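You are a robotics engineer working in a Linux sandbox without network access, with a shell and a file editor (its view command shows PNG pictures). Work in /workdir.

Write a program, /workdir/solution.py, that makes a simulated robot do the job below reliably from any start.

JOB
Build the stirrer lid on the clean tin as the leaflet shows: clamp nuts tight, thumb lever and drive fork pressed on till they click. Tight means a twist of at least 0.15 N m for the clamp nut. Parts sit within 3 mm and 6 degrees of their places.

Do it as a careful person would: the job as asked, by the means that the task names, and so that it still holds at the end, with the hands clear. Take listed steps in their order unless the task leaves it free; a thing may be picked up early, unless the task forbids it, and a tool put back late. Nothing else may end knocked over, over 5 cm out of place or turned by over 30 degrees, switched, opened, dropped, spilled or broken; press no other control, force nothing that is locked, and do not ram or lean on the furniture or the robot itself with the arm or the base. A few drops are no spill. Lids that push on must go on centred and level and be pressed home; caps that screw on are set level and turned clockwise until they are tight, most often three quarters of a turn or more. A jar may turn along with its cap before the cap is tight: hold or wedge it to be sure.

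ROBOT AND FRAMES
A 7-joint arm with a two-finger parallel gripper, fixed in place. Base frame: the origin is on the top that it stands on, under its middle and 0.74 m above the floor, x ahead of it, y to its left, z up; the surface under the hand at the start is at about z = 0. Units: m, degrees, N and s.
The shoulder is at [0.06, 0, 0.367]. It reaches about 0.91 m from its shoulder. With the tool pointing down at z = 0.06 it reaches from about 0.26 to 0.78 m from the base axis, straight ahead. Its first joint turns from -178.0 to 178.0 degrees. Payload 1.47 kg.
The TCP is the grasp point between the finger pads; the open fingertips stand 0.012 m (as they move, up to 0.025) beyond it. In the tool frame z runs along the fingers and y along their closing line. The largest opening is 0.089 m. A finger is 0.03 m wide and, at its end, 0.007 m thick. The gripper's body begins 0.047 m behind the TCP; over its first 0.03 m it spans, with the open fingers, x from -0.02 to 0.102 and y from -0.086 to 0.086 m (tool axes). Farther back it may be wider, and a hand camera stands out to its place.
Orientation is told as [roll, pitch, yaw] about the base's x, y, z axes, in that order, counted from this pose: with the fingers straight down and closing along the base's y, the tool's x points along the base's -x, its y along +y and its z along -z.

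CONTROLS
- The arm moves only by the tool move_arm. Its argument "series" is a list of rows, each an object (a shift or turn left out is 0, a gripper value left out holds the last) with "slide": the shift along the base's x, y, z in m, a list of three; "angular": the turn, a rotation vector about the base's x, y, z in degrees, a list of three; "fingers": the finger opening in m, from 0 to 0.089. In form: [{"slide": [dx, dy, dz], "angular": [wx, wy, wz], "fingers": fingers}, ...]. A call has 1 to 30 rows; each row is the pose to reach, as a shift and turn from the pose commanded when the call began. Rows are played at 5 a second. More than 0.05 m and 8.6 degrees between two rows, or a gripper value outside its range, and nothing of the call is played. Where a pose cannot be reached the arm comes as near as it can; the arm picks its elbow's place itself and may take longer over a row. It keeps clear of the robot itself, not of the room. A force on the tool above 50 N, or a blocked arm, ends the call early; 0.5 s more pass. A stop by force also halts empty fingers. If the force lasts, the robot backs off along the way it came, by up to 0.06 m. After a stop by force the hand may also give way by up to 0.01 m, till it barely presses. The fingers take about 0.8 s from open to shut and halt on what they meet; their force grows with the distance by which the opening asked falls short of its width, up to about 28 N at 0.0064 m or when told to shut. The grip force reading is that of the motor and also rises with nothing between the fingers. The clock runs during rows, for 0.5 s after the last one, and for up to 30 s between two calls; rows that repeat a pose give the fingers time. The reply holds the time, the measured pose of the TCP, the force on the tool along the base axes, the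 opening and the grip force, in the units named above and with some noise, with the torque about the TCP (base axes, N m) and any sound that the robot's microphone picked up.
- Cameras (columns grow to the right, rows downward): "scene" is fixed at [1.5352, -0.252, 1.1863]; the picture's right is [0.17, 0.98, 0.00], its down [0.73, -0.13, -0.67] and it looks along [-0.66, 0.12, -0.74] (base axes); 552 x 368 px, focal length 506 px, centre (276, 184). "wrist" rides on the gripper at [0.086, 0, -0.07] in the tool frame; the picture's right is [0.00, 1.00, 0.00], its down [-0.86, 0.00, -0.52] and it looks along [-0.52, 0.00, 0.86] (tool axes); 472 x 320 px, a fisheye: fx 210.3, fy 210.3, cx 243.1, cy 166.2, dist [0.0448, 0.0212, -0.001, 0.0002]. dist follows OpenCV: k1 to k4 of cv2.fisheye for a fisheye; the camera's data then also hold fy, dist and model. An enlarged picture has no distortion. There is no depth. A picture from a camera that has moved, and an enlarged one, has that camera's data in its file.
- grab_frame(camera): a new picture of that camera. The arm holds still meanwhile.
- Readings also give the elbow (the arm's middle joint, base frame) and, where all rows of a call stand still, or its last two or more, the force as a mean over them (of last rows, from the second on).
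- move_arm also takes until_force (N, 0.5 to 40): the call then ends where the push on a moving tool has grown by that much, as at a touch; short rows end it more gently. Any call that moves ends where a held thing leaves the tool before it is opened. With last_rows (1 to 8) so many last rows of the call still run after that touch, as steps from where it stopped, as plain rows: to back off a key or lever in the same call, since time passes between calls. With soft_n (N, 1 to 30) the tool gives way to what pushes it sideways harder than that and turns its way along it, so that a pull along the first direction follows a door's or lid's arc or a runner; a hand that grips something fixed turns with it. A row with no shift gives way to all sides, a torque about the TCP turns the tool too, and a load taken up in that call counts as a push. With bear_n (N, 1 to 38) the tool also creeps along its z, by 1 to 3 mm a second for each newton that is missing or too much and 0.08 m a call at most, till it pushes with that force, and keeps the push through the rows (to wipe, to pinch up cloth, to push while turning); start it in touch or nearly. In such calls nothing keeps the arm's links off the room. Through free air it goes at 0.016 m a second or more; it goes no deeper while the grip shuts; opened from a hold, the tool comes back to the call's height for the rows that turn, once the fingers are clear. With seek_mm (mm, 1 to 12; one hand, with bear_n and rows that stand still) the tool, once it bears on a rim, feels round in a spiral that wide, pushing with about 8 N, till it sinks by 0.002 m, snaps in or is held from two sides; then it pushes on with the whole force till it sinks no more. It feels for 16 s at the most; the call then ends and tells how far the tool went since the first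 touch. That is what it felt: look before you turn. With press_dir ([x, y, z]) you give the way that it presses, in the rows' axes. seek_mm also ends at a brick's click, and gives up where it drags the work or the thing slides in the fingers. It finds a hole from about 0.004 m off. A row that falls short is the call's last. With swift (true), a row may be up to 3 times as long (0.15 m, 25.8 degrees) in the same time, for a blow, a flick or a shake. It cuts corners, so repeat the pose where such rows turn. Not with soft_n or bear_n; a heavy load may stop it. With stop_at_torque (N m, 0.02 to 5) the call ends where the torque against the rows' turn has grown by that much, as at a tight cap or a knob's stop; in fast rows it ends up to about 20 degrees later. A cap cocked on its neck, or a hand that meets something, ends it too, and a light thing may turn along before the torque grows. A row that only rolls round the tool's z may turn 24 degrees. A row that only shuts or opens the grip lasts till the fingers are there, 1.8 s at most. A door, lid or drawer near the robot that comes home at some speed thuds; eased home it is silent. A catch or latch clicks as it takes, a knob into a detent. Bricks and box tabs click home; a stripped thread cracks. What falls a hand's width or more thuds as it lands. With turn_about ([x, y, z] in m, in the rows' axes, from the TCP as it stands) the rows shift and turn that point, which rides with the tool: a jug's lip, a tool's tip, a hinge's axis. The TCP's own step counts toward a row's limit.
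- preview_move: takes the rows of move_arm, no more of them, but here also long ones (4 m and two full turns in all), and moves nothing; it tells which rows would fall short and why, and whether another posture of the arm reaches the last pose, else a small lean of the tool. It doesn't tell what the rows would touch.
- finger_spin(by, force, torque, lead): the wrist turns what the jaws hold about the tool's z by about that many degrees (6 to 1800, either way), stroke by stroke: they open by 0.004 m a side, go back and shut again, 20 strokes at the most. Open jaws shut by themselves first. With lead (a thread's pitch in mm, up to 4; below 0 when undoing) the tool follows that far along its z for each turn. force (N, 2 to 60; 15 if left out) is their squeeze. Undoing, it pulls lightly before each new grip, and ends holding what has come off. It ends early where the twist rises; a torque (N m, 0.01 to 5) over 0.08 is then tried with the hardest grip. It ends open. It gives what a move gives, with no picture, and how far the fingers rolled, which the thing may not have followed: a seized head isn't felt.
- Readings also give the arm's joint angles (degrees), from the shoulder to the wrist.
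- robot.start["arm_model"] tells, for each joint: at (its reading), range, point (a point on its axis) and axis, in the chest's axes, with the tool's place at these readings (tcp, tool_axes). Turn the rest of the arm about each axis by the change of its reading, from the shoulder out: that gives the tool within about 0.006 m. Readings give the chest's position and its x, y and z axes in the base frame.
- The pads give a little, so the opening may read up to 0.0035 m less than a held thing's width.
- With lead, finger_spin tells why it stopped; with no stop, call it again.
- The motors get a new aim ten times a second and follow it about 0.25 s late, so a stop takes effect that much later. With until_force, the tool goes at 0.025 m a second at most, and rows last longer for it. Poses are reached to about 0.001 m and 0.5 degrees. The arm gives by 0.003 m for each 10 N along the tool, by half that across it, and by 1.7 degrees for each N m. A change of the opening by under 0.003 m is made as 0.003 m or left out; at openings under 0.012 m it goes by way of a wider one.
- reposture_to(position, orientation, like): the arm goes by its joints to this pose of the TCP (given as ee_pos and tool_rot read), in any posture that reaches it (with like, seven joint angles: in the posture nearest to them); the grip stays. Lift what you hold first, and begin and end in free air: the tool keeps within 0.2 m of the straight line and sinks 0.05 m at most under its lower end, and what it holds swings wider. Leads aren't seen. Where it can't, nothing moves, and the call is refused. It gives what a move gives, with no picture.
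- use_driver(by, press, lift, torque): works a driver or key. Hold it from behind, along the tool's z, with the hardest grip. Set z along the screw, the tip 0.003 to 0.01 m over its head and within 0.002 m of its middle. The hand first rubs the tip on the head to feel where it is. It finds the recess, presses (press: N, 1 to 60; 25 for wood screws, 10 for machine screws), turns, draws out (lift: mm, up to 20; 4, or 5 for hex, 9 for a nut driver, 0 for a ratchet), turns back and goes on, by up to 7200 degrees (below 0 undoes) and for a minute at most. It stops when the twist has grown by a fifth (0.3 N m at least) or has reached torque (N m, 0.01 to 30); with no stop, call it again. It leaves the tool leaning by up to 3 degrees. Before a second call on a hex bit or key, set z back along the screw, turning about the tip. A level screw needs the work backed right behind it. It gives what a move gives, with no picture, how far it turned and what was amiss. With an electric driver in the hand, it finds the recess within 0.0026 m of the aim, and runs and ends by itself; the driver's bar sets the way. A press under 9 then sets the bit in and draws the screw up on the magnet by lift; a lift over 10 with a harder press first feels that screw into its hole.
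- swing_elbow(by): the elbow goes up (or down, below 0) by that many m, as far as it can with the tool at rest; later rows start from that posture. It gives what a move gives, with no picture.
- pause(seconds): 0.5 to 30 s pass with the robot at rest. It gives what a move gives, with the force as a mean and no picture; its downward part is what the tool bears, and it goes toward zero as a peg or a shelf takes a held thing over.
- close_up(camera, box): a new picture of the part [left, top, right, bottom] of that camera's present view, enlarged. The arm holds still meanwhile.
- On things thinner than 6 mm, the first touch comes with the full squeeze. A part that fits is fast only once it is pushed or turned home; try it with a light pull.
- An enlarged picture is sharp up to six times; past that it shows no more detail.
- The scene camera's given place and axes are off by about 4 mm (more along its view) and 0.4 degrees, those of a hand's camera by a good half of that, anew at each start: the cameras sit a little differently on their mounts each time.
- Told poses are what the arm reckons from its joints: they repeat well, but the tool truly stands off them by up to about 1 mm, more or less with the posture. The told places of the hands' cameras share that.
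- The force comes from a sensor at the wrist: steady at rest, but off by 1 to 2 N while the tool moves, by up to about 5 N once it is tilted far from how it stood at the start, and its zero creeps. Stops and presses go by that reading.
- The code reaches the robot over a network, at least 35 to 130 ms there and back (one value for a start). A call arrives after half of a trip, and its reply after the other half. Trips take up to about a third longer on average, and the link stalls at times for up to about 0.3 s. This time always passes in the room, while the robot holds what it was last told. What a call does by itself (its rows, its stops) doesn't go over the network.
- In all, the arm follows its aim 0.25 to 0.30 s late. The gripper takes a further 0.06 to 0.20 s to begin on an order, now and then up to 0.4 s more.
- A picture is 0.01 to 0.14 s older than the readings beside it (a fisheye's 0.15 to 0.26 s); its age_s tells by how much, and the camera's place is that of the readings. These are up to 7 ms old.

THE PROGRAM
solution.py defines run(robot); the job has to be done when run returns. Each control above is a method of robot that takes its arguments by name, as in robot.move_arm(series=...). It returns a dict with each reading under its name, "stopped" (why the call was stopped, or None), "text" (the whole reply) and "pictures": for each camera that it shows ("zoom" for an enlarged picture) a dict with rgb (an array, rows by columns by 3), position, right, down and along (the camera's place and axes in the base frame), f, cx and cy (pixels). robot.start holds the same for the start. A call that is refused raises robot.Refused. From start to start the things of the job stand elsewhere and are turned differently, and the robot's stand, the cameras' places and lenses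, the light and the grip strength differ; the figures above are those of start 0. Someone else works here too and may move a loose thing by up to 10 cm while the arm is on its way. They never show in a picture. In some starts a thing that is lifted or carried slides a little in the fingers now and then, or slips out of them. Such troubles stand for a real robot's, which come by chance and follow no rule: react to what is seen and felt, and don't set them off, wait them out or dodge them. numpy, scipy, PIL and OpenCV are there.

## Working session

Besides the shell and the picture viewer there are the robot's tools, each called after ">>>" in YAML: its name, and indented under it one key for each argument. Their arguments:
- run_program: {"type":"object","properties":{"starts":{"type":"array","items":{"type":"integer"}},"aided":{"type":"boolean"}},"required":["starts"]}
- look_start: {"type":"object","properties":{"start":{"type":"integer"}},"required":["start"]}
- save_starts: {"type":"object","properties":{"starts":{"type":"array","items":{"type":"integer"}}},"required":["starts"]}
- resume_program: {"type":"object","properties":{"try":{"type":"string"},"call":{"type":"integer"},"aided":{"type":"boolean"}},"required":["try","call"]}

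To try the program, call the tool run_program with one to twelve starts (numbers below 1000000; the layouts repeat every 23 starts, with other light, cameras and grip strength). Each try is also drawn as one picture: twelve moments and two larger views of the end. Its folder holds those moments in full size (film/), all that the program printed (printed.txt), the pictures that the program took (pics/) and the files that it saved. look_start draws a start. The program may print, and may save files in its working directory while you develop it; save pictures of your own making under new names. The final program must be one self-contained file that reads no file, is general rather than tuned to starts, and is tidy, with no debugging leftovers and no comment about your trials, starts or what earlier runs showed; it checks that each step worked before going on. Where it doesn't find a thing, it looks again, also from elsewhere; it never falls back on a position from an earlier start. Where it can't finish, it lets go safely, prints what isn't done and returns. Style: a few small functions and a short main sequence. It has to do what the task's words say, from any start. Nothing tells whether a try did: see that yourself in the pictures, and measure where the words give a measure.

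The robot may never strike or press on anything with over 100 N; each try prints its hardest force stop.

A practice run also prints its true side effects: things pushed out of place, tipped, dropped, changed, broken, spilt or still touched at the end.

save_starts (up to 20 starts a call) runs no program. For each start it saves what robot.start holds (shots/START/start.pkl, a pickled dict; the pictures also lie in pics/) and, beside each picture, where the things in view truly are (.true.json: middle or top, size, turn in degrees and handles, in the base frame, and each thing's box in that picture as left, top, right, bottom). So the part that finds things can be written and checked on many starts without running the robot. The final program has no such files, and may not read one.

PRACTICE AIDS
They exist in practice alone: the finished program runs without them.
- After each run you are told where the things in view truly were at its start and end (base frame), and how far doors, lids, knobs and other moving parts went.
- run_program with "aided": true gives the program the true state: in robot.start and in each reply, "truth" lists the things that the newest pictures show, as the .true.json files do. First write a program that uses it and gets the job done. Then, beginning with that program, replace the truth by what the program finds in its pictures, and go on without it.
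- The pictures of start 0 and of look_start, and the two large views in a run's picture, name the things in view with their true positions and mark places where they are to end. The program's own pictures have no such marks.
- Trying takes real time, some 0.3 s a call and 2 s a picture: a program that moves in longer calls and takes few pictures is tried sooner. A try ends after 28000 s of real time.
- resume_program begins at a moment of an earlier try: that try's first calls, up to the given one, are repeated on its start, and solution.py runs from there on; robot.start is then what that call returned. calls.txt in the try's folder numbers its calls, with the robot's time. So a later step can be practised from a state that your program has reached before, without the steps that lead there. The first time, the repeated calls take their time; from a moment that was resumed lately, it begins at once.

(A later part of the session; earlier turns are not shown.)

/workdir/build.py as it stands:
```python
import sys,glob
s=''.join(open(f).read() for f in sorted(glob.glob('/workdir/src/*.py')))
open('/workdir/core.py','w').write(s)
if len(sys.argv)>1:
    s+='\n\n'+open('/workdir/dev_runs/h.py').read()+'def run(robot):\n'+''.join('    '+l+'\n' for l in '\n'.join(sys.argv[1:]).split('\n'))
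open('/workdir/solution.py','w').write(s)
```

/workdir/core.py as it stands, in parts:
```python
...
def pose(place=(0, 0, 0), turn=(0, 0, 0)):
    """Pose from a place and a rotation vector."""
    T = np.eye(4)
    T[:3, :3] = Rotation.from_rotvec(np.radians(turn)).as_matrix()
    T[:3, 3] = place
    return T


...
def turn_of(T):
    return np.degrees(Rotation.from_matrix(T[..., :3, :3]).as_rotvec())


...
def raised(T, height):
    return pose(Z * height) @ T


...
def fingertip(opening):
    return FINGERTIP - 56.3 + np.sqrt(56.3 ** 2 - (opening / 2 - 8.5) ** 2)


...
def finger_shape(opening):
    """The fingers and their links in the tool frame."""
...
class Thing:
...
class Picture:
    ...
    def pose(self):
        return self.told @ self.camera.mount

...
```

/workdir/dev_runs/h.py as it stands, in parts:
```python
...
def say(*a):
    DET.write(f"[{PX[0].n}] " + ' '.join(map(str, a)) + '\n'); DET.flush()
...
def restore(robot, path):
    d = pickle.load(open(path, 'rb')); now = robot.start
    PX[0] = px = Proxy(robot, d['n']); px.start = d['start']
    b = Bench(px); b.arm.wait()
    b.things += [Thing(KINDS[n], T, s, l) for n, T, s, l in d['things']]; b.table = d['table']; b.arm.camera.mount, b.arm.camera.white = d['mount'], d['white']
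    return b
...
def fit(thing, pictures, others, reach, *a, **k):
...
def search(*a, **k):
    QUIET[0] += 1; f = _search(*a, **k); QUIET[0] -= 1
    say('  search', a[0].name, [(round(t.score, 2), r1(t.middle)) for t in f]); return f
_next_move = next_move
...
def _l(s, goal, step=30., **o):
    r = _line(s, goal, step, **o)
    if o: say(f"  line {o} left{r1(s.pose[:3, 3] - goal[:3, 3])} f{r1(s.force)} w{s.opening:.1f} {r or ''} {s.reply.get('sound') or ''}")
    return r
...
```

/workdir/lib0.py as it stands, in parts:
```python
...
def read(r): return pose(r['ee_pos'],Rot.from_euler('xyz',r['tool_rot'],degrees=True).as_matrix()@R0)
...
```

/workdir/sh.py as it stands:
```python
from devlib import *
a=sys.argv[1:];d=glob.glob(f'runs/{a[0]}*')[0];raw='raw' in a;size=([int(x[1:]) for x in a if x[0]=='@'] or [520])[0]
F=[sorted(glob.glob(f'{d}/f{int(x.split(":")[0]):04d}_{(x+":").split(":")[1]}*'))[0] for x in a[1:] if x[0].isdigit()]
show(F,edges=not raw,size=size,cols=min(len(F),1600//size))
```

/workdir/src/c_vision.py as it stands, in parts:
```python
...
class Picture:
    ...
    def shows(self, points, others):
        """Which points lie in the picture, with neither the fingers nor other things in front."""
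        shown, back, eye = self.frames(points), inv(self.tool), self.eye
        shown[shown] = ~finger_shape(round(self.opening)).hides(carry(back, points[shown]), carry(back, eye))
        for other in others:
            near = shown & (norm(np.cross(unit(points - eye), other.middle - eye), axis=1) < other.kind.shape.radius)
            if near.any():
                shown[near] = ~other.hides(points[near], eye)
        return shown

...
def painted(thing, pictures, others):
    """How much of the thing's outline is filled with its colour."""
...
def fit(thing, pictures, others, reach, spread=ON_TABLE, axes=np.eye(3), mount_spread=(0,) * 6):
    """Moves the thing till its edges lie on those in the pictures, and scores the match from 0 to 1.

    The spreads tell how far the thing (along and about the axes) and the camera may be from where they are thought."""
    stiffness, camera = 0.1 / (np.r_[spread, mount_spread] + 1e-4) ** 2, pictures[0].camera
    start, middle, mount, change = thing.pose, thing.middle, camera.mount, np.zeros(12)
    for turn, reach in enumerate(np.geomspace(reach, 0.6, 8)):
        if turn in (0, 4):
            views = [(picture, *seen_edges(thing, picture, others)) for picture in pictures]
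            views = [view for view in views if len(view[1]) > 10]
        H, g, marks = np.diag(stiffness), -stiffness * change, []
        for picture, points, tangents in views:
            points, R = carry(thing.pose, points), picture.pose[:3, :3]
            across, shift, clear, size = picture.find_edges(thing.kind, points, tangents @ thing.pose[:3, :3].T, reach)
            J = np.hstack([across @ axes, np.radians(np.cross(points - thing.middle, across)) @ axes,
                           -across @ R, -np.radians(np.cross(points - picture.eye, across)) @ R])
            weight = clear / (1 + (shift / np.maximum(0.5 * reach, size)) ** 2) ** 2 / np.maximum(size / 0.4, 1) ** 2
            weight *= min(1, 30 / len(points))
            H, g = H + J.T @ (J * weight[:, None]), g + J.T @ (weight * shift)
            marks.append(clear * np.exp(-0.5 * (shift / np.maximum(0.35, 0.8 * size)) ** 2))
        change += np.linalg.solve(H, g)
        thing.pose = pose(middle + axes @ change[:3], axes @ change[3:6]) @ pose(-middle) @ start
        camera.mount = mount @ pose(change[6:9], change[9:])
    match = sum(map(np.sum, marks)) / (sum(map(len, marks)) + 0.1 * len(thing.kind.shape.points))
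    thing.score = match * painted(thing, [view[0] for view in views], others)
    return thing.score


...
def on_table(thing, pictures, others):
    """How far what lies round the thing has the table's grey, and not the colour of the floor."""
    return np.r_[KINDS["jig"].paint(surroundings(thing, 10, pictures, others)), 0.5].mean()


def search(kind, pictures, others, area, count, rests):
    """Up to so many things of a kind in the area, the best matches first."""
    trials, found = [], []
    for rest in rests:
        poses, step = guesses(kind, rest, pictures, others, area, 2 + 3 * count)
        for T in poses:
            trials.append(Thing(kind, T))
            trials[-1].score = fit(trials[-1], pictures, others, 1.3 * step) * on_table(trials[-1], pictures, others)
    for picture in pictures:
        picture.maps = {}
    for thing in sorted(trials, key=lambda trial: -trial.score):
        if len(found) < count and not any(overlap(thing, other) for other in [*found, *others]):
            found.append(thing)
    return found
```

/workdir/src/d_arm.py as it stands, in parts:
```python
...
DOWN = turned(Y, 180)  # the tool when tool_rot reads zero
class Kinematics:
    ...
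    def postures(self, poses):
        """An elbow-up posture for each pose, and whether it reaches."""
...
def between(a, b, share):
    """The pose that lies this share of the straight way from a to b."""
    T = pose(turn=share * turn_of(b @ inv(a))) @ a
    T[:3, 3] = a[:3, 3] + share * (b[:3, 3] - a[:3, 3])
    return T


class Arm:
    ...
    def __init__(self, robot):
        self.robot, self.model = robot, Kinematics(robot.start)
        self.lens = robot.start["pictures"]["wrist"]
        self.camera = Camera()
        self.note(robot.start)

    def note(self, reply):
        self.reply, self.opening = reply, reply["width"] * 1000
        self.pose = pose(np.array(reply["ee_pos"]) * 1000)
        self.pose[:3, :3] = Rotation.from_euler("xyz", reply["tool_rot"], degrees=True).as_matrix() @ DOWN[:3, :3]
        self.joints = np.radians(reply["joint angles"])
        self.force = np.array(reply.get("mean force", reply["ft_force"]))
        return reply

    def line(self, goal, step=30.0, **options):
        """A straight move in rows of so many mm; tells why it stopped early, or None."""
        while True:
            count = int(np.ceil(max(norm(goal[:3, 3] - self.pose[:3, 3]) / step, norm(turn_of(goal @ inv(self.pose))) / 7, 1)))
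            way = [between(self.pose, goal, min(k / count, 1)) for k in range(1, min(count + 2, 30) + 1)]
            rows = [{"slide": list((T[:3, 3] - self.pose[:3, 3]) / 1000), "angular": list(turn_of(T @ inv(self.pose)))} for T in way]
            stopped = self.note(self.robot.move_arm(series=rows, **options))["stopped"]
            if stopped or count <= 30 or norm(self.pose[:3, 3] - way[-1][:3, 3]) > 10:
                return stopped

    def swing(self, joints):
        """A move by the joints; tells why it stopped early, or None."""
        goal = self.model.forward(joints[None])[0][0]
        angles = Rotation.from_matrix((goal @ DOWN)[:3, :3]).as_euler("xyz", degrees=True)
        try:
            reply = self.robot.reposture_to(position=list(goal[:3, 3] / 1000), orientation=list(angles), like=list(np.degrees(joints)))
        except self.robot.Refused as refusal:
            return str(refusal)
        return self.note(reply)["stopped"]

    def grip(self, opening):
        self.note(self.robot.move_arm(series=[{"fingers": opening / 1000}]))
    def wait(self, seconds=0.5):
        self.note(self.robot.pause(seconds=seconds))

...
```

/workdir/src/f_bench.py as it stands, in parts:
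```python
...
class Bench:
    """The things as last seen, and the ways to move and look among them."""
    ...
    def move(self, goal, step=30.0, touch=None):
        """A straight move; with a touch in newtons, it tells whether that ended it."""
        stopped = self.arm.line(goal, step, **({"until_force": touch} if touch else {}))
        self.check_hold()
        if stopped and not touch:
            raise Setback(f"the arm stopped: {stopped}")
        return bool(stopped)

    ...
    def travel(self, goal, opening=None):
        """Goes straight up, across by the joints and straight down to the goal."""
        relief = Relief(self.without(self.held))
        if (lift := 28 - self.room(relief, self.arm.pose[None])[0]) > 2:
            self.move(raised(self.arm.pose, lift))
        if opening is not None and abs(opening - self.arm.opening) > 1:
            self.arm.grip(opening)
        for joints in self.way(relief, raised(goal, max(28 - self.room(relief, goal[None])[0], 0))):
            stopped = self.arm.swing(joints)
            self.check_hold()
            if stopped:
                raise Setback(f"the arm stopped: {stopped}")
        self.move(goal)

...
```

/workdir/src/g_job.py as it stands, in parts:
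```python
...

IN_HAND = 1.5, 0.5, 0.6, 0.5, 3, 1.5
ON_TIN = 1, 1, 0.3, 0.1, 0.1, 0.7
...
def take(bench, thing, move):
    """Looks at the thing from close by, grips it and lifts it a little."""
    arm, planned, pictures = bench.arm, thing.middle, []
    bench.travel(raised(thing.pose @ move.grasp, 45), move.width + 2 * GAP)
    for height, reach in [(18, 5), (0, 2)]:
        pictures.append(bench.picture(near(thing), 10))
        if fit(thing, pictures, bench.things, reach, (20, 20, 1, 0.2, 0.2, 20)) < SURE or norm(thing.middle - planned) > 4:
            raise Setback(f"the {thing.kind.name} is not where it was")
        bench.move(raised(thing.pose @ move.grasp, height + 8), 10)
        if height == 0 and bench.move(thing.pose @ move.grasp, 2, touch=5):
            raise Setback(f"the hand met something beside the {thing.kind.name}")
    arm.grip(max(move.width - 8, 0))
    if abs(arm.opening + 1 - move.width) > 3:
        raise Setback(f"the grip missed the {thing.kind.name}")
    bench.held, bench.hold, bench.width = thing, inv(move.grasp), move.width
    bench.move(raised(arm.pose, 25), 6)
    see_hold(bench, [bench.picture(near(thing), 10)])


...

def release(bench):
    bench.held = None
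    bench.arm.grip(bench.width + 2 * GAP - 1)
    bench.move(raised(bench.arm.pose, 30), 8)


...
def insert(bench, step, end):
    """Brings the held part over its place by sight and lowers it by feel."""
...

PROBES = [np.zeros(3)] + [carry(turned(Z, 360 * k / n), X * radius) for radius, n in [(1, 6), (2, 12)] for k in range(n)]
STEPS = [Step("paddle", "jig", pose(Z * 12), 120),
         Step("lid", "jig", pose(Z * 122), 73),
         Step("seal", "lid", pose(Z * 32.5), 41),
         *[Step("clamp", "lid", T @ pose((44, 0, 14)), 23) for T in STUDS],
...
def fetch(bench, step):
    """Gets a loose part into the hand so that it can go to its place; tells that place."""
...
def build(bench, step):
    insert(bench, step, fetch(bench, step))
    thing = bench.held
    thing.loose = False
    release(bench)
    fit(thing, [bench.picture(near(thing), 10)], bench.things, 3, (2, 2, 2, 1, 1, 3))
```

View /workdir/tmp/a.png

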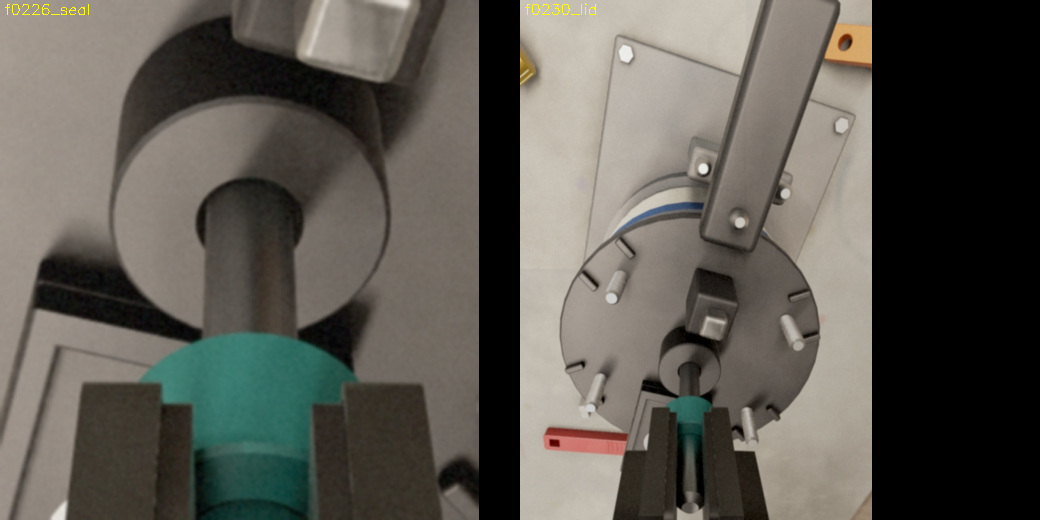

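```bash
cd /workdir && python build.py "b=restore(robot,'/workdir/runs/010_start10/st3.pkl');a=b.arm
a.line(raised(a.pose,30));aim=a.pose[:3,3].copy();R=a.pose.copy();rng=np.random.default_rng(0);E=[]
for k in range(36):
    d=[np.array([0,0,-1.]),rng.normal(0,.4,3),rng.normal(0,5,3)][k//12]
    a.note(a.robot.move_arm(series=[{'slide':list(d/1000)}]*3));aim+=d;E.append(np.r_[a.pose[:3,3]-aim,turn_of(a.pose@inv(R))]);q=a.reply['joint angles']
    if k<14:print(r1(E[-1]),q)
E=np.array(E)
for k in range(3):print(r1(E[12*k:12*k+12].mean(0)*10),r1(E[12*k:12*k+12].std(0)*10),r1(np.diff(E[12*k:12*k+12],axis=0).std(0)*10))
for k in range(4):a.wait(1);print(r1(a.pose[:3,3]-aim))
C=pose((200,-330,150));z=unit(np.array([425,-212,135.])-C[:3,3]);x=unit(np.cross(z,Z));
t=b.all('lid')[0]
for yaw in (60,100,20):
    T=pose((425,-212,135),Z*yaw)@turned(Y,-50)@turned(Z,0)@DOWN@pose(-carry(CAMERA,Z*240));q,ok=b.model.postures(T)
    if ok[0]:
        b.travel(T);fit(t,[b.picture(near(t),10)],b.things,2,ON_TIN);break"
```

```text
(no output)
```

>>> resume_program:
  try: "010_start10"
  call: 193

```text
start 10: the program ran to its end; ended at 265 s after 46 calls; force stops 0; side effects: none; picture: runs/014_start10/film.png
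truly, at the start (base frame, m): stirrer paddle middle [0.768, -0.366, 0.092], turned 19.0 degrees; stirrer lid middle [0.219, -0.23, 0.027], turned -39.0 degrees; shaft seal middle [0.331, 0.035, 0.007], turned 168.0 degrees; rim clamp middle [0.411, -0.488, 0.007], turned 64.0 degrees; rim clamp middle [0.398, -0.362, 0.007], turned 133.0 degrees; rim clamp middle [0.47, -0.519, 0.007], turned 0.0 degrees; rim clamp middle [0.484, -0.357, 0.007], turned -129.0 degrees; pouring slide middle [0.647, -0.245, 0.012], turned -11.0 degrees; lever spring middle [0.629, -0.543, 0.009], turned 22.0 degrees; clamp nut middle [0.316, -0.363, 0.011], turned 44.0 degrees; clamp nut middle [0.516, -0.388, 0.011], turned -157.0 degrees; clamp nut middle [0.577, -0.176, 0.011], turned 92.0 degrees; clamp nut middle [0.576, -0.448, 0.011], turned 71.0 degrees; thumb lever middle [0.322, -0.045, 0.006], turned -126.0 degrees; drive fork middle [0.352, -0.087, 0.008], turned -117.0 degrees; leaflet middle [0.479, 0.136, 0.133], turned -36.0 degrees
truly, at the end (base frame, m): stirrer paddle middle [0.425, -0.212, 0.104], turned -44.0 degrees; stirrer lid middle [0.444, -0.231, 0.152], turned -45.0 degrees; shaft seal middle [0.426, -0.213, 0.2], turned 124.0 degrees; rim clamp middle [0.411, -0.488, 0.007], turned 64.0 degrees; rim clamp middle [0.398, -0.362, 0.007], turned 133.0 degrees; rim clamp middle [0.47, -0.519, 0.007], turned 0.0 degrees; rim clamp middle [0.484, -0.357, 0.007], turned -129.0 degrees; pouring slide middle [0.647, -0.245, 0.012], turned -11.0 degrees; lever spring middle [0.629, -0.543, 0.009], turned 22.0 degrees; clamp nut middle [0.316, -0.363, 0.011], turned 44.0 degrees; clamp nut middle [0.516, -0.388, 0.011], turned -157.0 degrees; clamp nut middle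 [0.577, -0.176, 0.011], turned 92.0 degrees; clamp nut middle [0.576, -0.448, 0.011], turned 71.0 degrees; thumb lever middle [0.322, -0.045, 0.006], turned -126.0 degrees; drive fork middle [0.352, -0.087, 0.008], turned -117.0 degrees; clamp rest middle [0.531, -0.502, 0.006], turned -45.0 degrees
[0.1, -0.1, -0.2, -0.0, 0.0, 0.0] [-27.0, -6.6, -3.3, 132.8, -0.3, 52.2, -0.2]
[-0.1, -0.1, 0.1, -0.0, 0.0, 0.0] [-27.0, -6.5, -3.3, 132.9, -0.3, 52.0, -0.3]
[0.2, -0.1, 0.2, -0.0, 0.0, 0.0] [-27.0, -6.4, -3.3, 133.0, -0.3, 51.8, -0.3]
[0.2, -0.1, 1.3, -0.0, 0.0, 0.0] [-27.0, -6.4, -3.3, 133.0, -0.3, 51.8, -0.3]
[-0.2, -0.1, 0.0, -0.0, 0.0, 0.0] [-27.0, -6.2, -3.3, 133.2, -0.3, 51.5, -0.3]
[-0.1, -0.2, 0.0, -0.0, 0.0, 0.0] [-27.0, -6.1, -3.3, 133.3, -0.3, 51.3, -0.3]
[0.0, -0.1, 0.0, -0.0, 0.0, 0.0] [-27.0, -6.1, -3.3, 133.4, -0.3, 51.1, -0.3]
[0.0, -0.1, -0.1, -0.0, 0.0, 0.0] [-27.0, -6.0, -3.3, 133.5, -0.3, 51.0, -0.3]
[0.0, -0.1, 1.1, -0.0, 0.0, 0.0] [-27.0, -6.0, -3.3, 133.5, -0.3, 51.0, -0.3]
[0.1, -0.2, 1.1, -0.0, 0.0, 0.0] [-27.0, -5.9, -3.3, 133.5, -0.3, 50.8, -0.3]
[0.1, -0.2, 0.0, -0.0, 0.0, 0.0] [-27.0, -5.7, -3.3, 133.7, -0.3, 50.4, -0.3]
[-0.2, -0.2, 0.0, -0.0, 0.0, 0.0] [-27.0, -5.6, -3.3, 133.8, -0.3, 50.3, -0.3]
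[0.7, -0.2, 0.2, -0.0, 0.0, 0.0] [-27.0, -5.5, -3.3, 133.5, -0.3, 50.4, -0.2]
[0.7, -1.0, 0.2, -0.0, 0.0, 0.0] [-27.0, -5.5, -3.3, 133.5, -0.3, 50.4, -0.2]
[0.1, -1.3, 2.9, -0.0, 0.0, 0.0] [1.3, 0.5, 5.2, 0.0, 0.0, 0.0] [1.9, 0.5, 7.2, 0.0, 0.0, 0.0]
[2.7, -3.3, 2.6, -0.0, -0.1, 0.0] [3.4, 3.3, 2.7, 0.1, 0.2, 0.0] [4.3, 5.4, 4.5, 0.2, 0.4, 0.0]
[2.8, -1.1, 4.3, -0.1, -0.2, 0.0] [1.5, 2.7, 2.8, 0.2, 0.4, 0.0] [1.7, 4.1, 4.7, 0.1, 0.2, 0.0]
[0.1, -0.3, 0.7]
[0.1, -0.3, 0.7]
[0.1, -0.3, 0.7]
[0.1, -0.3, 0.7]
```

```bash
cd /workdir && python - <<'E'
s=open('src/d_arm.py').read()
a=s.index('    def line(self');b=s.index('    def swing(self')
s=s[:a]+'''    def line(self, goal, step=30.0, **options):
        """A straight move in rows of so many mm; tells why it stopped early, or None."""
        length = norm(goal[:3, 3] - self.aim[:3, 3])
        count = int(np.ceil(max(length / step, norm(turn_of(goal @ inv(self.aim))) / 7, 1)))
        way = [between(self.aim, goal, k / count) for k in range(1, count + 1)] + [goal] * 2
        for part in np.array_split(way, 1 + len(way) // 31):
            rows = [{"slide": list((T[:3, 3] - self.aim[:3, 3]) / 1000), "angular": list(turn_of(T @ inv(self.aim)))} for T in part]
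            stopped = self.note(self.robot.move_arm(series=rows, **options))["stopped"]
            self.aim = self.pose if stopped else part[-1]
            if stopped:
                return stopped
        if length > 2 and norm(self.force) < 3 and norm((self.pose - goal)[:3, 3]) > 0.7:
            self.aim = self.pose
        return None

'''+s[b:]
s=s.replace("        self.note(robot.start)\n","        self.note(robot.start)\n        self.aim = self.pose  # the pose that is commanded\n")
s=s.replace('''        return self.note(reply)["stopped"]

    def grip''','''        stopped = self.note(reply)["stopped"]
        self.aim = self.pose if stopped else goal
        return stopped

    def grip''')
open('src/d_arm.py','w').write(s)

s=open('src/f_bench.py').read()
s=s.replace("self.move(raised(self.arm.pose, lift))","self.move(raised(self.arm.aim, lift))")
open('src/f_bench.py','w').write(s)

s=open('src/g_job.py').read()
s=s.replace("arm.grip(max(move.width - 8, 0))","arm.grip(0)").replace("raised(arm.pose, 25)","raised(arm.aim, 25)").replace("raised(bench.arm.pose, 30)","raised(bench.arm.aim, 30)")
s=s.replace('pose(Z * 122), 73','pose(Z * 124.5), 70').replace('pose(Z * 32.5), 41)','pose(Z * 32.5), 38, press_seal)')
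s=s.replace('''PROBES = ''','''def press(bench, place, top, opening, force):
    """Pushes down with the fingertips on a point so high over the place; tells how far over it they got."""
    tools = np.array([place @ pose(Z * (top + fingertip(opening)), Z * yaw) @ DOWN for yaw in (90, -90)])
    joints, reached = bench.model.postures(tools)
    tool = tools[np.argmin(np.abs(joints[:, 6]) + 9 * ~reached)]
    bench.travel(raised(tool, 48), opening)
    bench.move(raised(tool, -3), 2, touch=4)
    bench.move(raised(tool, -16), 1, touch=force)
    over = bench.arm.pose[2, 3] - tool[2, 3]
    if opening:
        bench.arm.grip(opening + 5)
    bench.move(raised(tool, 55))
    return over


def press_seal(bench, thing, goal):
    say("pressed", press(bench, goal, 14, 13.5, 33))
    thing.pose = goal


PROBES = ''')
s=s.replace('''    insert(bench, step, fetch(bench, step))
''','''    insert(bench, step, goal := fetch(bench, step))
''').replace('''    release(bench)
    fit(''','''    release(bench)
    if step.finish:
        step.finish(bench, thing, goal)
    fit(''')
open('src/g_job.py','w').write(s)
s=open('dev_runs/h.py').read()
s=s.replace("    if o: say(f\"  line {o} left","    if o or norm((s.pose - goal)[:3, 3]) > .6: say(f\"  line {o.get('until_force', '')} left").replace("{r or ''} {s.reply","{(r or '')[:30]} {s.reply").replace("b = Bench(px); b.arm.wait()","b = Bench(px); b.arm.wait(); b.arm.aim = b.arm.pose").replace("(round(t.score, 2), r1","(round(float(t.score), 2), r1")
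open('dev_runs/h.py','w').write(s)
E
python build.py "b=restore(robot,'/workdir/runs/010_start10/st2.pkl');steps(b,2,7)"
```

```text
(no output)
```

>>> resume_program:
  try: "010_start10"
  call: 162

```text
start 10: the program ran to its end; ended at 390 s after 166 calls; force stops 0; side effects: none; picture: runs/015_start10/film.png
truly, at the start (base frame, m): stirrer paddle middle [0.768, -0.366, 0.092], turned 19.0 degrees; stirrer lid middle [0.219, -0.23, 0.027], turned -39.0 degrees; shaft seal middle [0.331, 0.035, 0.007], turned 168.0 degrees; rim clamp middle [0.411, -0.488, 0.007], turned 64.0 degrees; rim clamp middle [0.398, -0.362, 0.007], turned 133.0 degrees; rim clamp middle [0.47, -0.519, 0.007], turned 0.0 degrees; rim clamp middle [0.484, -0.357, 0.007], turned -129.0 degrees; pouring slide middle [0.647, -0.245, 0.012], turned -11.0 degrees; lever spring middle [0.629, -0.543, 0.009], turned 22.0 degrees; clamp nut middle [0.316, -0.363, 0.011], turned 44.0 degrees; clamp nut middle [0.516, -0.388, 0.011], turned -157.0 degrees; clamp nut middle [0.577, -0.176, 0.011], turned 92.0 degrees; clamp nut middle [0.576, -0.448, 0.011], turned 71.0 degrees; thumb lever middle [0.322, -0.045, 0.006], turned -126.0 degrees; drive fork middle [0.352, -0.087, 0.008], turned -117.0 degrees; leaflet middle [0.479, 0.136, 0.133], turned -36.0 degrees
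truly, at the end (base frame, m): stirrer paddle middle [0.425, -0.213, 0.104], turned -45.0 degrees; stirrer lid middle [0.443, -0.232, 0.152], turned -45.0 degrees; shaft seal middle [0.425, -0.214, 0.165], turned 123.0 degrees; rim clamp middle [0.375, -0.222, 0.14], turned -169.0 degrees; rim clamp middle [0.474, -0.205, 0.14], turned 10.0 degrees; rim clamp middle [0.416, -0.264, 0.14], turned -100.0 degrees; pouring slide middle [0.647, -0.245, 0.012], turned -11.0 degrees; lever spring middle [0.629, -0.543, 0.009], turned 22.0 degrees; clamp nut middle [0.316, -0.363, 0.011], turned 44.0 degrees; clamp nut middle [0.516, -0.388, 0.011], turned -157.0 degrees; clamp nut middle [0.577, -0.176, 0.011], turned 92.0 degrees; clamp nut middle [0.576, -0.448, 0.011], turned 71.0 degrees; thumb lever middle [0.322, -0.045, 0.006], turned -126.0 degrees; drive fork middle [0.352, -0.087, 0.008], turned -117.0 degrees; clamp rest middle [0.531, -0.502, 0.006], turned -45.0 degrees; leaflet middle [0.479, 0.136, 0.133], turned -36.0 degrees
2 seal n203 59s s0.67 [2.3, 0.6, -0.5, 0.4, -0.2, 14.9]
3 clamp n233 91s s0.76 [1.2, 0.3, 1.5, 0.1, -0.9, -0.2]
4 clamp n265 125s s0.52 [0.2, -0.3, 0.4, 0.0, -0.3, 0.2]
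5 clamp n297 156s s0.72 [-0.2, 0.7, 0.5, 0.4, -0.3, 0.5]
6 clamp n328 187s s0.77 [1.1, 0.6, 1.4, -0.0, 0.5, -0.2]
```

```bash
cd /workdir && cut -c1-150 runs/015_start10/detail.txt
```

```text
[163] STEP 2 seal
[163]   plan seal [332.2, 34.9, 6.8] c0.2 w20 t0/0 to[425.0, -212.9, 157.7] at[0.0, 0.0, 21.5]
[165]   grip 28.0 -> 27.6 0.1N f[-0.3, -0.0, 0.1]
[169]   line  left[-0.2, -0.6, 0.3] f[-0.2, -0.0, 0.3] w27.6  
[170]   fit seal n1 s0.78 d[-0.5, -0.2, -0.2] r[-0.0, 0.0, -0.0] at[331.7, 34.8, 6.6]
[172]   fit seal n2 s0.79 d[-0.2, -0.1, -0.0] r[-0.0, 0.0, -1.1] at[331.5, 34.7, 6.5]
[173]   line  left[-0.8, -0.4, -0.5] f[-0.2, -0.0, 0.2] w27.6  
[174]   line 5 left[0.5, 0.4, 0.8] f[-0.2, -0.1, 0.2] w27.6  
[175]   grip 0.0 -> 19.6 28.1N f[-0.2, -0.1, 0.4]
[177]   fit seal n1 s0.63 d[-0.9, -0.5, 0.5] r[-0.0, 1.9, 0.0] at[331.0, 35.5, 31.3] hand
[181]   line  left[-0.5, -0.1, 0.3] f[-0.2, 0.1, 0.2] w19.6  
[183]   fit lid n1 s0.59 d[-0.3, 0.1, 0.0] r[0.0, 0.0, -0.0] at[443.2, -231.1, 151.5]
[183]   fit seal n1 s0.74 d[0.4, -0.1, 0.4] r[0.1, -2.5, 0.0] at[425.0, -213.1, 232.6] hand
[186]   fit lid n2 s0.60 d[0.0, 0.2, 0.0] r[0.0, 0.0, 0.1] at[443.2, -230.9, 151.5]
[186]   fit seal n1 s0.76 d[-1.0, -0.3, 0.3] r[-0.1, -0.8, -0.0] at[424.3, -212.2, 207.3] hand
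[189]   line 4 left[0.8, -0.6, 1.1] f[-0.2, -0.0, 2.5] w19.6  
[190]   line 6 left[0.6, -0.5, 30.1] f[-0.1, -0.2, 1.1] w19.6 stopped in row 3: the force on 
[191]   line 5 left[0.6, -0.7, 38.1] f[-0.7, 0.3, 2.1] w19.6 stopped in row 5: the force on 
[192]   grip 27.0 -> 26.8 0.0N f[-0.4, -0.0, 0.4]
[193]   line  left[-0.6, 0.3, -0.1] f[-0.4, 0.0, 0.3] w26.8  
[194]   line  left[-0.2, 0.1, 0.6] f[-0.4, -0.1, 0.3] w26.8  
[195]   grip 13.5 -> 13.7 0.2N f[-0.4, -0.2, 0.2]
[198]   line 4 left[0.3, -0.1, 38.0] f[-0.5, -0.1, 0.6] w13.7 stopped in row 10: the force o 
[200]   line 33 left[3.6, -1.7, 15.9] f[-6.9, 4.8, 31.1] w14.0  
[201]   grip 18.5 -> 17.9 0.2N f[-0.4, -0.0, 0.5]
[202]   line  left[-0.8, 0.2, 0.0] f[-0.3, 0.2, 0.5] w17.9  
[202] pressed -0.07619088014598674
[203]   fit seal n1 s0.67 d[1.8, -0.9, -0.4] r[0.2, -0.4, -0.1] at[426.8, -213.9, 164.2]
[203] STEP 3 clamp
[203]   plan clamp [411.0, -487.6, 6.4] c1.5 w16 t13/-13 to[468.0, -204.8, 139.2] at[2.1, 0.0, 30.2]
[203]   plan clamp [484.0, -357.0, 6.4] c2.6 w16 t-7/-33 to[468.0, -204.8, 139.2] at[-4.6, 0.0, 32.1]
[203]   plan clamp [469.9, -519.3, 6.7] c0.8 w16 t13/-13 to[468.0, -204.8, 139.2] at[2.1, 0.0, 30.2]
[203]   plan clamp [398.5, -362.1, 6.1] c1.9 w16 t-19/7 to[468.0, -204.8, 139.2] at[-1.2, 0.0, 30.4]
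[204]   grip 24.0 -> 24.1 0.1N f[-0.2, -0.0, 0.1]
[208]   fit clamp n1 s0.80 d[-0.4, -0.2, 0.1] r[0.0, 0.0, 0.0] at[469.5, -519.5, 6.8]
[210]   fit clamp n2 s0.87 d[-0.0, 0.0, 0.2] r[0.0, 0.0, -0.0] at[469.5, -519.5, 6.9]
[211]   line  left[-0.5, -0.3, 0.3] f[-0.3, -0.1, 0.3] w24.1  
[212]   line 5 left[-0.1, -0.1, 0.2] f[-0.4, -0.1, 0.3] w24.1  
[213]   grip 0.0 -> 16.0 27.9N f[-0.4, -0.1, 0.3]
[216]   fit clamp n1 s0.73 d[0.2, -0.4, 0.2] r[-0.1, 1.0, -0.0] at[469.8, -519.2, 31.7] hand
[220]   line  left[0.7, 0.1, 0.3] f[-0.2, 0.0, 0.1] w16.0  
[222]   fit lid n1 s0.42 d[-0.5, -0.9, 0.0] r[-0.0, -0.0, -0.3] at[442.7, -231.8, 151.6]
[222]   fit clamp n1 s0.37 d[-0.6, 0.5, -0.2] r[0.1, -0.0, 0.0] at[474.6, -204.3, 192.8] hand
[223]   line  left[-0.7, -0.0, -0.2] f[-0.2, 0.1, -0.1] w16.0  
[225]   fit lid n2 s0.44 d[-0.3, -0.1, 0.0] r[-0.0, -0.0, -0.0] at[442.3, -231.9, 151.6]
[225]   fit clamp n1 s0.38 d[0.4, -0.1, -0.1] r[-0.0, -0.1, -0.1] at[473.5, -204.6, 167.0] hand
[228]   line 4 left[0.1, -0.1, 0.3] f[-0.3, -0.0, 0.0] w16.0  
[229]   line 6 left[-0.3, -0.1, -0.2] f[-0.3, 0.1, 0.2] w16.0  
[230]   line 5 left[0.8, -0.3, 5.0] f[-0.5, -0.1, 0.5] w16.0 stopped in row 8: the force on 
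[231]   grip 23.0 -> 23.1 0.0N f[-0.3, 0.0, 0.2]
[232]   line  left[-1.0, 0.2, 0.4] f[-0.5, 0.1, 0.1] w23.1  
[233]   fit clamp n1 s0.76 d[0.3, 0.6, 0.6] r[-0.1, -1.0, -0.1] at[474.7, -204.3, 140.8]
[233] STEP 4 clamp
[233]   plan clamp [411.0, -487.6, 6.4] c1.2 w16 t-13/13 to[431.7, -170.1, 139.4] at[0.9, 0.0, 30.2]
[233]   plan clamp [484.0, -357.0, 6.4] c2.7 w16 t-7/-32 to[431.7, -170.1, 139.4] at[-1.6, 0.0, 32.1]
[233]   plan clamp [398.5, -362.1, 6.1] c1.0 w16 t-13/13 to[431.7, -170.1, 139.4] at[0.9, 0.0, 30.2]
[234]   line  left[0.3, -0.7, 0.0] f[-0.6, -0.1, 0.4] w23.1  
[239]   fit clamp n1 s0.75 d[-0.3, -0.1, 0.7] r[-0.0, 0.0, 0.5] at[398.2, -362.2, 6.8]
[241]   fit clamp n2 s0.77 d[-0.4, 0.1, -0.5] r[0.0, 0.0, -0.1] at[397.8, -362.1, 6.3]
[243]   line 5 left[-0.0, 0.1, 0.1] f[-0.3, -0.0, 0.3] w23.1  
[244]   grip 0.0 -> 16.0 28.2N f[-0.4, 0.0, 0.4]
[245]   line  left[0.2, -0.4, 0.4] f[-0.5, 0.1, 0.0] w16.0  
[247]   fit clamp n1 s0.21 d[-0.2, -1.0, 0.0] r[-0.2, -0.2, 0.2] at[398.6, -361.7, 31.8] hand
[254]   fit lid n1 s0.39 d[0.2, -0.1, 0.0] r[0.0, -0.0, -0.1] at[442.5, -232.0, 151.6]
[254]   fit clamp n1 s0.27 d[-0.5, -0.2, -0.2] r[-0.0, -0.5, -0.3] at[432.8, -163.2, 192.5] hand
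[257]   fit lid n2 s0.41 d[-0.0, 0.1, 0.0] r[0.0, -0.0, 0.1] at[442.5, -231.9, 151.7]
[257]   fit clamp n1 s0.26 d[0.0, 0.0, 0.2] r[0.0, -0.3, 0.3] at[433.0, -163.7, 167.6] hand
[260]   line 4 left[-0.4, -0.1, 0.1] f[-0.3, 0.2, 0.0] w16.0  
[261]   line 6 left[0.4, 0.1, 0.1] f[-0.4, 0.1, 0.0] w16.0  
[262]   line 5 left[0.8, -0.0, 4.4] f[-0.8, 0.3, 0.7] w16.0 stopped in row 7: the force on 
[263]   grip 23.0 -> 23.1 0.1N f[-0.4, 0.2, 0.1]
[264]   line  left[-0.5, 0.2, 0.5] f[-0.5, 0.2, 0.0] w23.1  
[265]   fit clamp n1 s0.52 d[-0.5, -0.0, 0.1] r[0.0, -0.1, 0.1] at[433.3, -163.8, 139.9]
[265] STEP 5 clamp
[265]   plan clamp [411.0, -487.6, 6.4] c1.0 w16 t-13/13 to[380.8, -221.1, 139.4] at[0.9, 0.0, 30.2]
[265]   plan clamp [484.0, -357.0, 6.4] c2.8 w16 t-7/-32 to[380.8, -221.1, 139.4] at[-1.6, 0.0, 32.1]
[266]   line  left[-0.3, -0.5, -0.3] f[-0.6, 0.1, 0.1] w23.1  
[272]   fit clamp n1 s0.75 d[-0.1, -0.8, 0.7] r[-0.0, 0.0, -0.5] at[410.9, -488.4, 7.1]
[274]   fit clamp n2 s0.80 d[-0.1, -0.2, 0.3] r[0.0, 0.0, 0.1] at[410.9, -488.6, 7.4]
[276]   line 5 left[0.2, -0.1, 0.2] f[-0.4, -0.0, 0.2] w23.1  
[277]   grip 0.0 -> 16.0 27.8N f[-0.4, -0.0, 0.2]
[280]   fit clamp n1 s0.13 d[-0.1, -1.0, 0.4] r[-0.2, 0.4, 0.3] at[411.9, -488.7, 32.2] hand
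[286]   fit lid n1 s0.31 d[0.3, 0.3, -0.0] r[-0.0, -0.0, 0.1] at[442.8, -231.6, 151.7]
[286]   fit clamp n1 s0.72 d[0.6, 0.7, 0.2] r[0.1, -0.7, -0.2] at[375.0, -222.5, 192.4] hand
[287]   line  left[-0.5, -0.4, -0.6] f[-0.6, -0.1, 0.0] w16.0  
[289]   fit lid n2 s0.40 d[-0.1, 0.4, -0.0] r[-0.0, -0.0, 0.3] at[442.7, -231.2, 151.6]
[289]   fit clamp n1 s0.70 d[0.0, -0.3, 0.1] r[-0.0, -0.2, -0.0] at[374.3, -222.0, 166.8] hand
[290]   line  left[0.8, 0.2, 0.7] f[-0.5, 0.0, 0.0] w16.0  
[292]   line 4 left[-0.1, 0.3, 0.1] f[-0.4, -0.1, 0.1] w16.0  
[293]   line 6 left[-0.0, 0.1, -0.1] f[-0.6, -0.1, 0.2] w16.0  
[294]   line 5 left[0.1, -0.1, 4.9] f[-0.6, -0.2, 0.8] w16.0 stopped in row 7: the force on 
[295]   grip 23.0 -> 23.1 0.0N f[-0.5, -0.2, 0.3]
[296]   line  left[-0.8, 0.5, -0.2] f[-0.4, -0.1, 0.0] w23.1  
[297]   fit clamp n1 s0.72 d[0.3, -0.3, -0.3] r[0.0, 0.1, 0.2] at[374.9, -222.6, 139.9]
[297] STEP 6 clamp
[297]   plan clamp [484.0, -357.0, 6.4] c2.5 w16 t-7/-33 to[416.8, -256.3, 139.3] at[-1.6, 0.0, 32.1]
[304]   fit clamp n1 s0.78 d[-0.3, -0.9, 0.5] r[0.0, 0.0, 0.7] at[483.7, -357.9, 6.9]
[306]   fit clamp n2 s0.85 d[-0.1, -0.1, 0.1] r[-0.0, 0.0, -0.0] at[483.6, -358.0, 7.0]
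[308]   line 5 left[0.1, 0.0, 0.3] f[-0.4, -0.0, 0.2] w23.1  
[309]   grip 0.0 -> 16.0 28.2N f[-0.5, -0.0, 0.1]
[311]   fit clamp n1 s0.18 d[0.1, -0.7, -0.1] r[-0.1, 0.6, -0.4] at[484.2, -358.7, 32.0] hand
[315]   line  left[0.3, 0.6, 0.5] f[-0.5, -0.1, -0.1] w16.0  
[317]   fit lid n1 s0.46 d[0.4, -0.5, -0.0] r[0.0, -0.0, 0.2] at[443.1, -231.7, 151.6]
[317]   fit clamp n1 s0.36 d[0.5, -0.0, 0.2] r[-0.1, -0.9, 0.5] at[416.0, -262.3, 192.3] hand
[318]   line  left[-0.2, -0.7, 0.1] f[-0.4, -0.1, 0.0] w16.0  
[320]   fit lid n2 s0.53 d[-0.0, -0.6, 0.1] r[0.0, 0.0, -0.1] at[443.0, -232.3, 151.7]
[320]   fit clamp n1 s0.37 d[-0.4, -0.3, 0.3] r[-0.2, -0.2, -0.0] at[416.4, -263.5, 167.2] hand
[321]   line  left[-0.6, 0.3, -0.2] f[-0.3, 0.1, 0.1] w16.0  
[322]   line  left[-0.6, 0.3, -0.2] f[-0.4, 0.0, 0.1] w16.0  
[323]   line 4 left[-0.4, 0.5, -0.6] f[-0.4, -0.1, 0.2] w16.0  
[324]   line 6 left[0.3, -0.2, 0.5] f[-0.5, -0.0, -0.0] w16.0  
[325]   line 5 left[0.6, -0.7, 4.8] f[-0.6, 0.2, 1.1] w16.0 stopped in row 7: the force on 
[326]   grip 23.0 -> 23.1 0.0N f[-0.5, -0.1, 0.3]
[328]   fit clamp n1 s0.77 d[-0.2, -0.5, 0.5] r[0.4, -0.3, -0.1] at[416.5, -264.9, 140.6]
```

```bash
cd /workdir && ./py sh.py 015 203 186:seal 280 257:clamp 289:lid 311
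```

```text
(no output)
```

View /workdir/tmp/a.png

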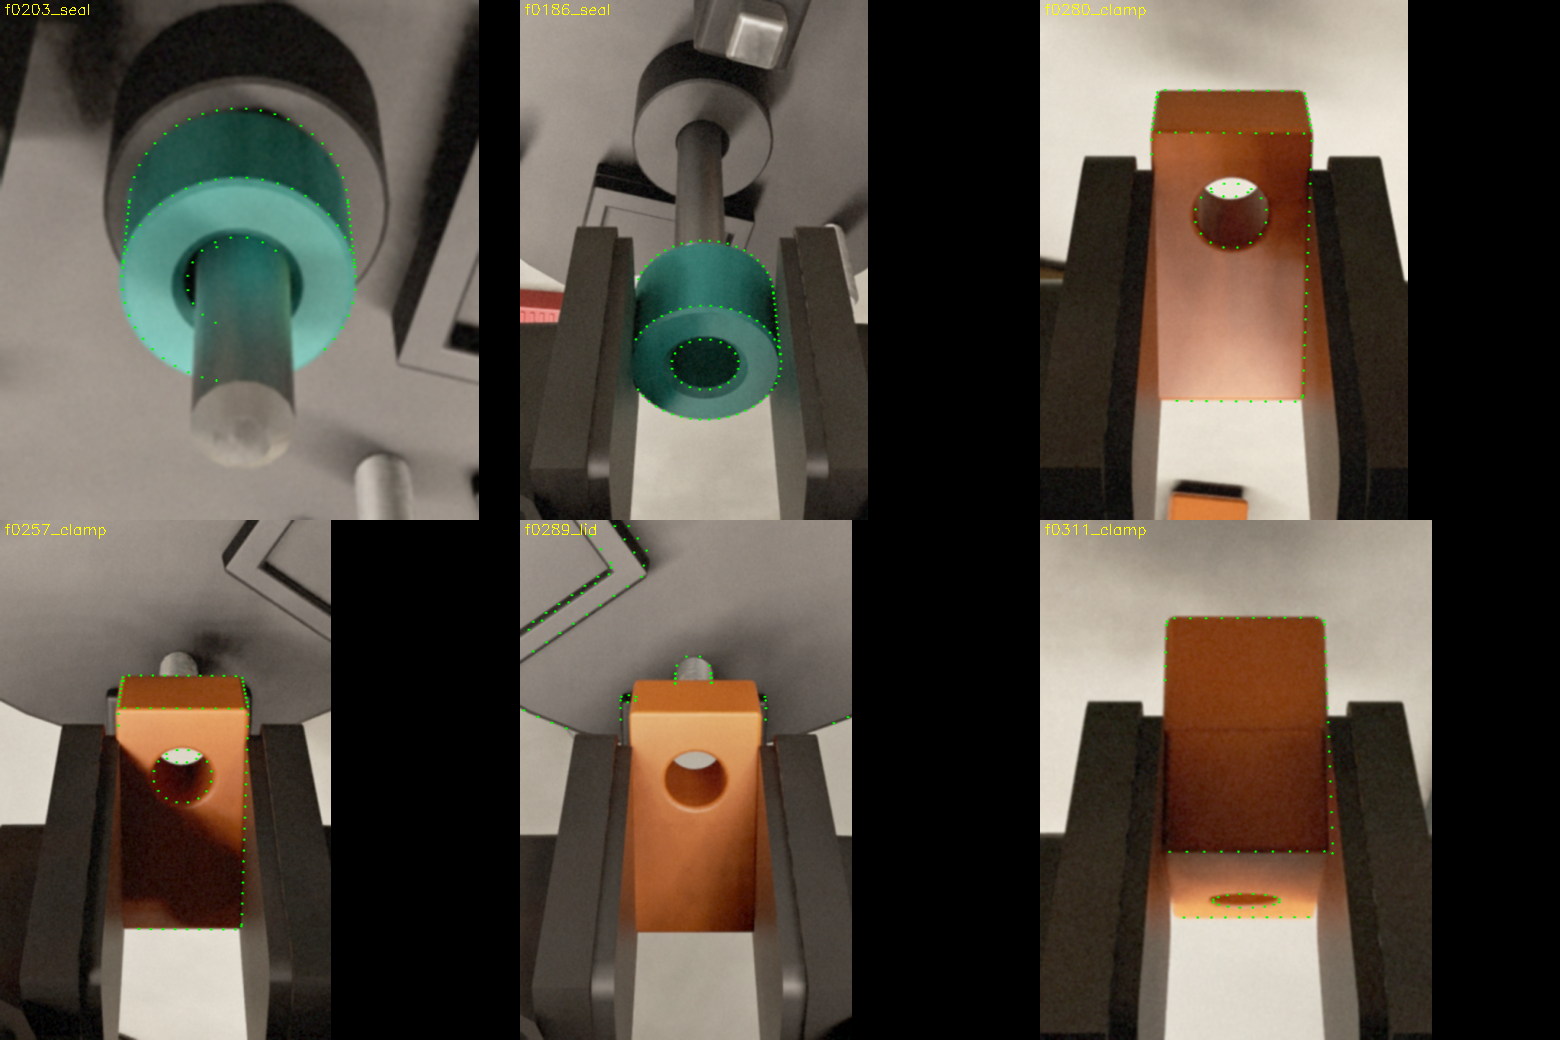

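```bash
cd /workdir && python - <<'E'
s=open('src/c_vision.py').read()
s=s.replace('''    match = sum(map(np.sum, marks)) / (sum(map(len, marks)) + 0.1 * len(thing.kind.shape.points))
    thing.score = match * painted(thing, [view[0] for view in views], others)
''','''    thing.score = sum(map(np.sum, marks)) / (sum(map(len, marks)) + 0.1 * len(thing.kind.shape.points))
''').replace('''            trials.append(Thing(kind, T))
            trials[-1].score = fit(trials[-1], pictures, others, 1.3 * step) * on_table(trials[-1], pictures, others)
''','''            trials.append(trial := Thing(kind, T))
            fit(trial, pictures, others, 1.3 * step)
            trial.score *= painted(trial, pictures, others) * on_table(trial, pictures, others)
''').replace("finger_shape(round(self.opening))","finger_shape(round(self.opening) + 2)")
open('src/c_vision.py','w').write(s)
s=open('src/g_job.py').read()
s=s.replace("IN_HAND = 1.5, 0.5, 0.6, 0.5, 3, 1.5","IN_HAND = 1.5, 1, 0.15, 0.3, 1, 1")
open('src/g_job.py','w').write(s)
E
python build.py "b=restore(robot,'/workdir/runs/015_start10/st7.pkl');a=b.arm;step=STEPS[7]
PROBES[1:]=[]
goal=fetch(b,step);insert(b,step,goal);t=b.held;print('over',p6(inv(goal)@t.pose),PX[0].n);dump(b,'nut.pkl');z0=a.pose[2,3]
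for k in range(4):
    r=a.note(a.robot.finger_spin(by=360,lead=1,torque=.2));print(r['text'].split('joint angles')[0].replace('\n','; '),'...',r['text'].split('chest axes')[-1][60:]);b.held=None
    fit(t,[b.picture(near(t),10)],b.things,3,(.3,.3,4,.3,.3,3));print(p6(inv(goal)@t.pose),round(t.score,2),a.pose[2,3]-z0)"
```

```text
(no output)
```

>>> resume_program:
  try: "015_start10"
  call: 328

```text
start 10: the program ran to its end; ended at 574 s after 68 calls; force stops 0; side effects: none; picture: runs/016_start10/film.png
truly, at the start (base frame, m): stirrer paddle middle [0.768, -0.366, 0.092], turned 19.0 degrees; stirrer lid middle [0.219, -0.23, 0.027], turned -39.0 degrees; shaft seal middle [0.331, 0.035, 0.007], turned 168.0 degrees; rim clamp middle [0.411, -0.488, 0.007], turned 64.0 degrees; rim clamp middle [0.398, -0.362, 0.007], turned 133.0 degrees; rim clamp middle [0.47, -0.519, 0.007], turned 0.0 degrees; rim clamp middle [0.484, -0.357, 0.007], turned -129.0 degrees; pouring slide middle [0.647, -0.245, 0.012], turned -11.0 degrees; lever spring middle [0.629, -0.543, 0.009], turned 22.0 degrees; clamp nut middle [0.316, -0.363, 0.011], turned 44.0 degrees; clamp nut middle [0.516, -0.388, 0.011], turned -157.0 degrees; clamp nut middle [0.577, -0.176, 0.011], turned 92.0 degrees; clamp nut middle [0.576, -0.448, 0.011], turned 71.0 degrees; thumb lever middle [0.322, -0.045, 0.006], turned -126.0 degrees; drive fork middle [0.352, -0.087, 0.008], turned -117.0 degrees; leaflet middle [0.479, 0.136, 0.133], turned -36.0 degrees
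truly, at the end (base frame, m): stirrer paddle middle [0.424, -0.212, 0.104], turned -45.0 degrees; stirrer lid middle [0.443, -0.231, 0.152], turned -46.0 degrees; shaft seal middle [0.425, -0.211, 0.172], turned 111.0 degrees; rim clamp middle [0.375, -0.219, 0.14], turned -175.0 degrees; rim clamp middle [0.434, -0.161, 0.14], turned 78.0 degrees; rim clamp middle [0.475, -0.204, 0.14], turned 9.0 degrees; rim clamp middle [0.414, -0.261, 0.14], turned -102.0 degrees; pouring slide middle [0.647, -0.245, 0.012], turned -11.0 degrees; lever spring middle [0.629, -0.543, 0.009], turned 22.0 degrees; clamp nut middle [0.468, -0.205, 0.168], turned -175.0 degrees; clamp nut middle [0.516, -0.388, 0.011], turned -157.0 degrees; clamp nut middle [0.577, -0.176, 0.011], turned 92.0 degrees; clamp nut middle [0.576, -0.448, 0.011], turned 71.0 degrees; thumb lever middle [0.322, -0.045, 0.006], turned -126.0 degrees; drive fork middle [0.352, -0.087, 0.008], turned -117.0 degrees; leaflet middle [0.479, 0.136, 0.133], turned -36.0 degrees
over [-0.7, -0.3, 6.0, 0.0, 0.0, -0.1] 385
t: 490.2; ee_pos: [0.4678, -0.2058, 0.1987]; tool_rot: [-0.5, 1.0, 159.6]; ft_force: [-0.2, 0.1, 0.1]; mean force: [-0.32, -0.07, 0.04]; ft_torque: [-0.01, -0.02, 0.0]; width: 0.0328; gripper_force: 0.2;  ... s rolled: 360.0
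strokes: 4
[-0.9, -0.7, 5.4, 0.0, -0.0, -0.1] 0.71 0.799999999999983
t: 518.1; ee_pos: [0.4676, -0.2063, 0.199]; tool_rot: [-0.8, 0.9, 159.6]; ft_force: [-0.5, 0.0, -0.1]; mean force: [-0.36, 0.14, 0.08]; ft_torque: [-0.02, -0.06, 0.0]; width: 0.0328; gripper_force: 0.1;  ... s rolled: 360.0
strokes: 4
[-0.7, -0.4, 4.3, -0.1, -0.1, -0.1] 0.71 1.0999999999999943
t: 546.3; ee_pos: [0.4674, -0.2062, 0.1995]; tool_rot: [-1.4, 0.6, 159.3]; ft_force: [-0.4, 0.3, -0.1]; mean force: [-0.39, 0.1, -0.2]; ft_torque: [-0.04, -0.05, -0.01]; width: 0.0328; gripper_force: 0.0;  ... s rolled: 360.0
strokes: 4
[-0.9, -0.6, 2.8, -0.1, -0.1, -0.1] 0.7 1.5999999999999943
t: 574.3; ee_pos: [0.4668, -0.2059, 0.2009]; tool_rot: [-2.2, 0.4, 159.4]; ft_force: [-0.5, -0.1, -0.1]; mean force: [-0.64, 0.01, 0.09]; ft_torque: [0.01, -0.05, 0.0]; width: 0.0328; gripper_force: 0.1;  ... s rolled: 360.0
strokes: 4
[-0.9, -0.8, 2.7, -0.2, -0.1, -0.1] 0.67 3.0
```

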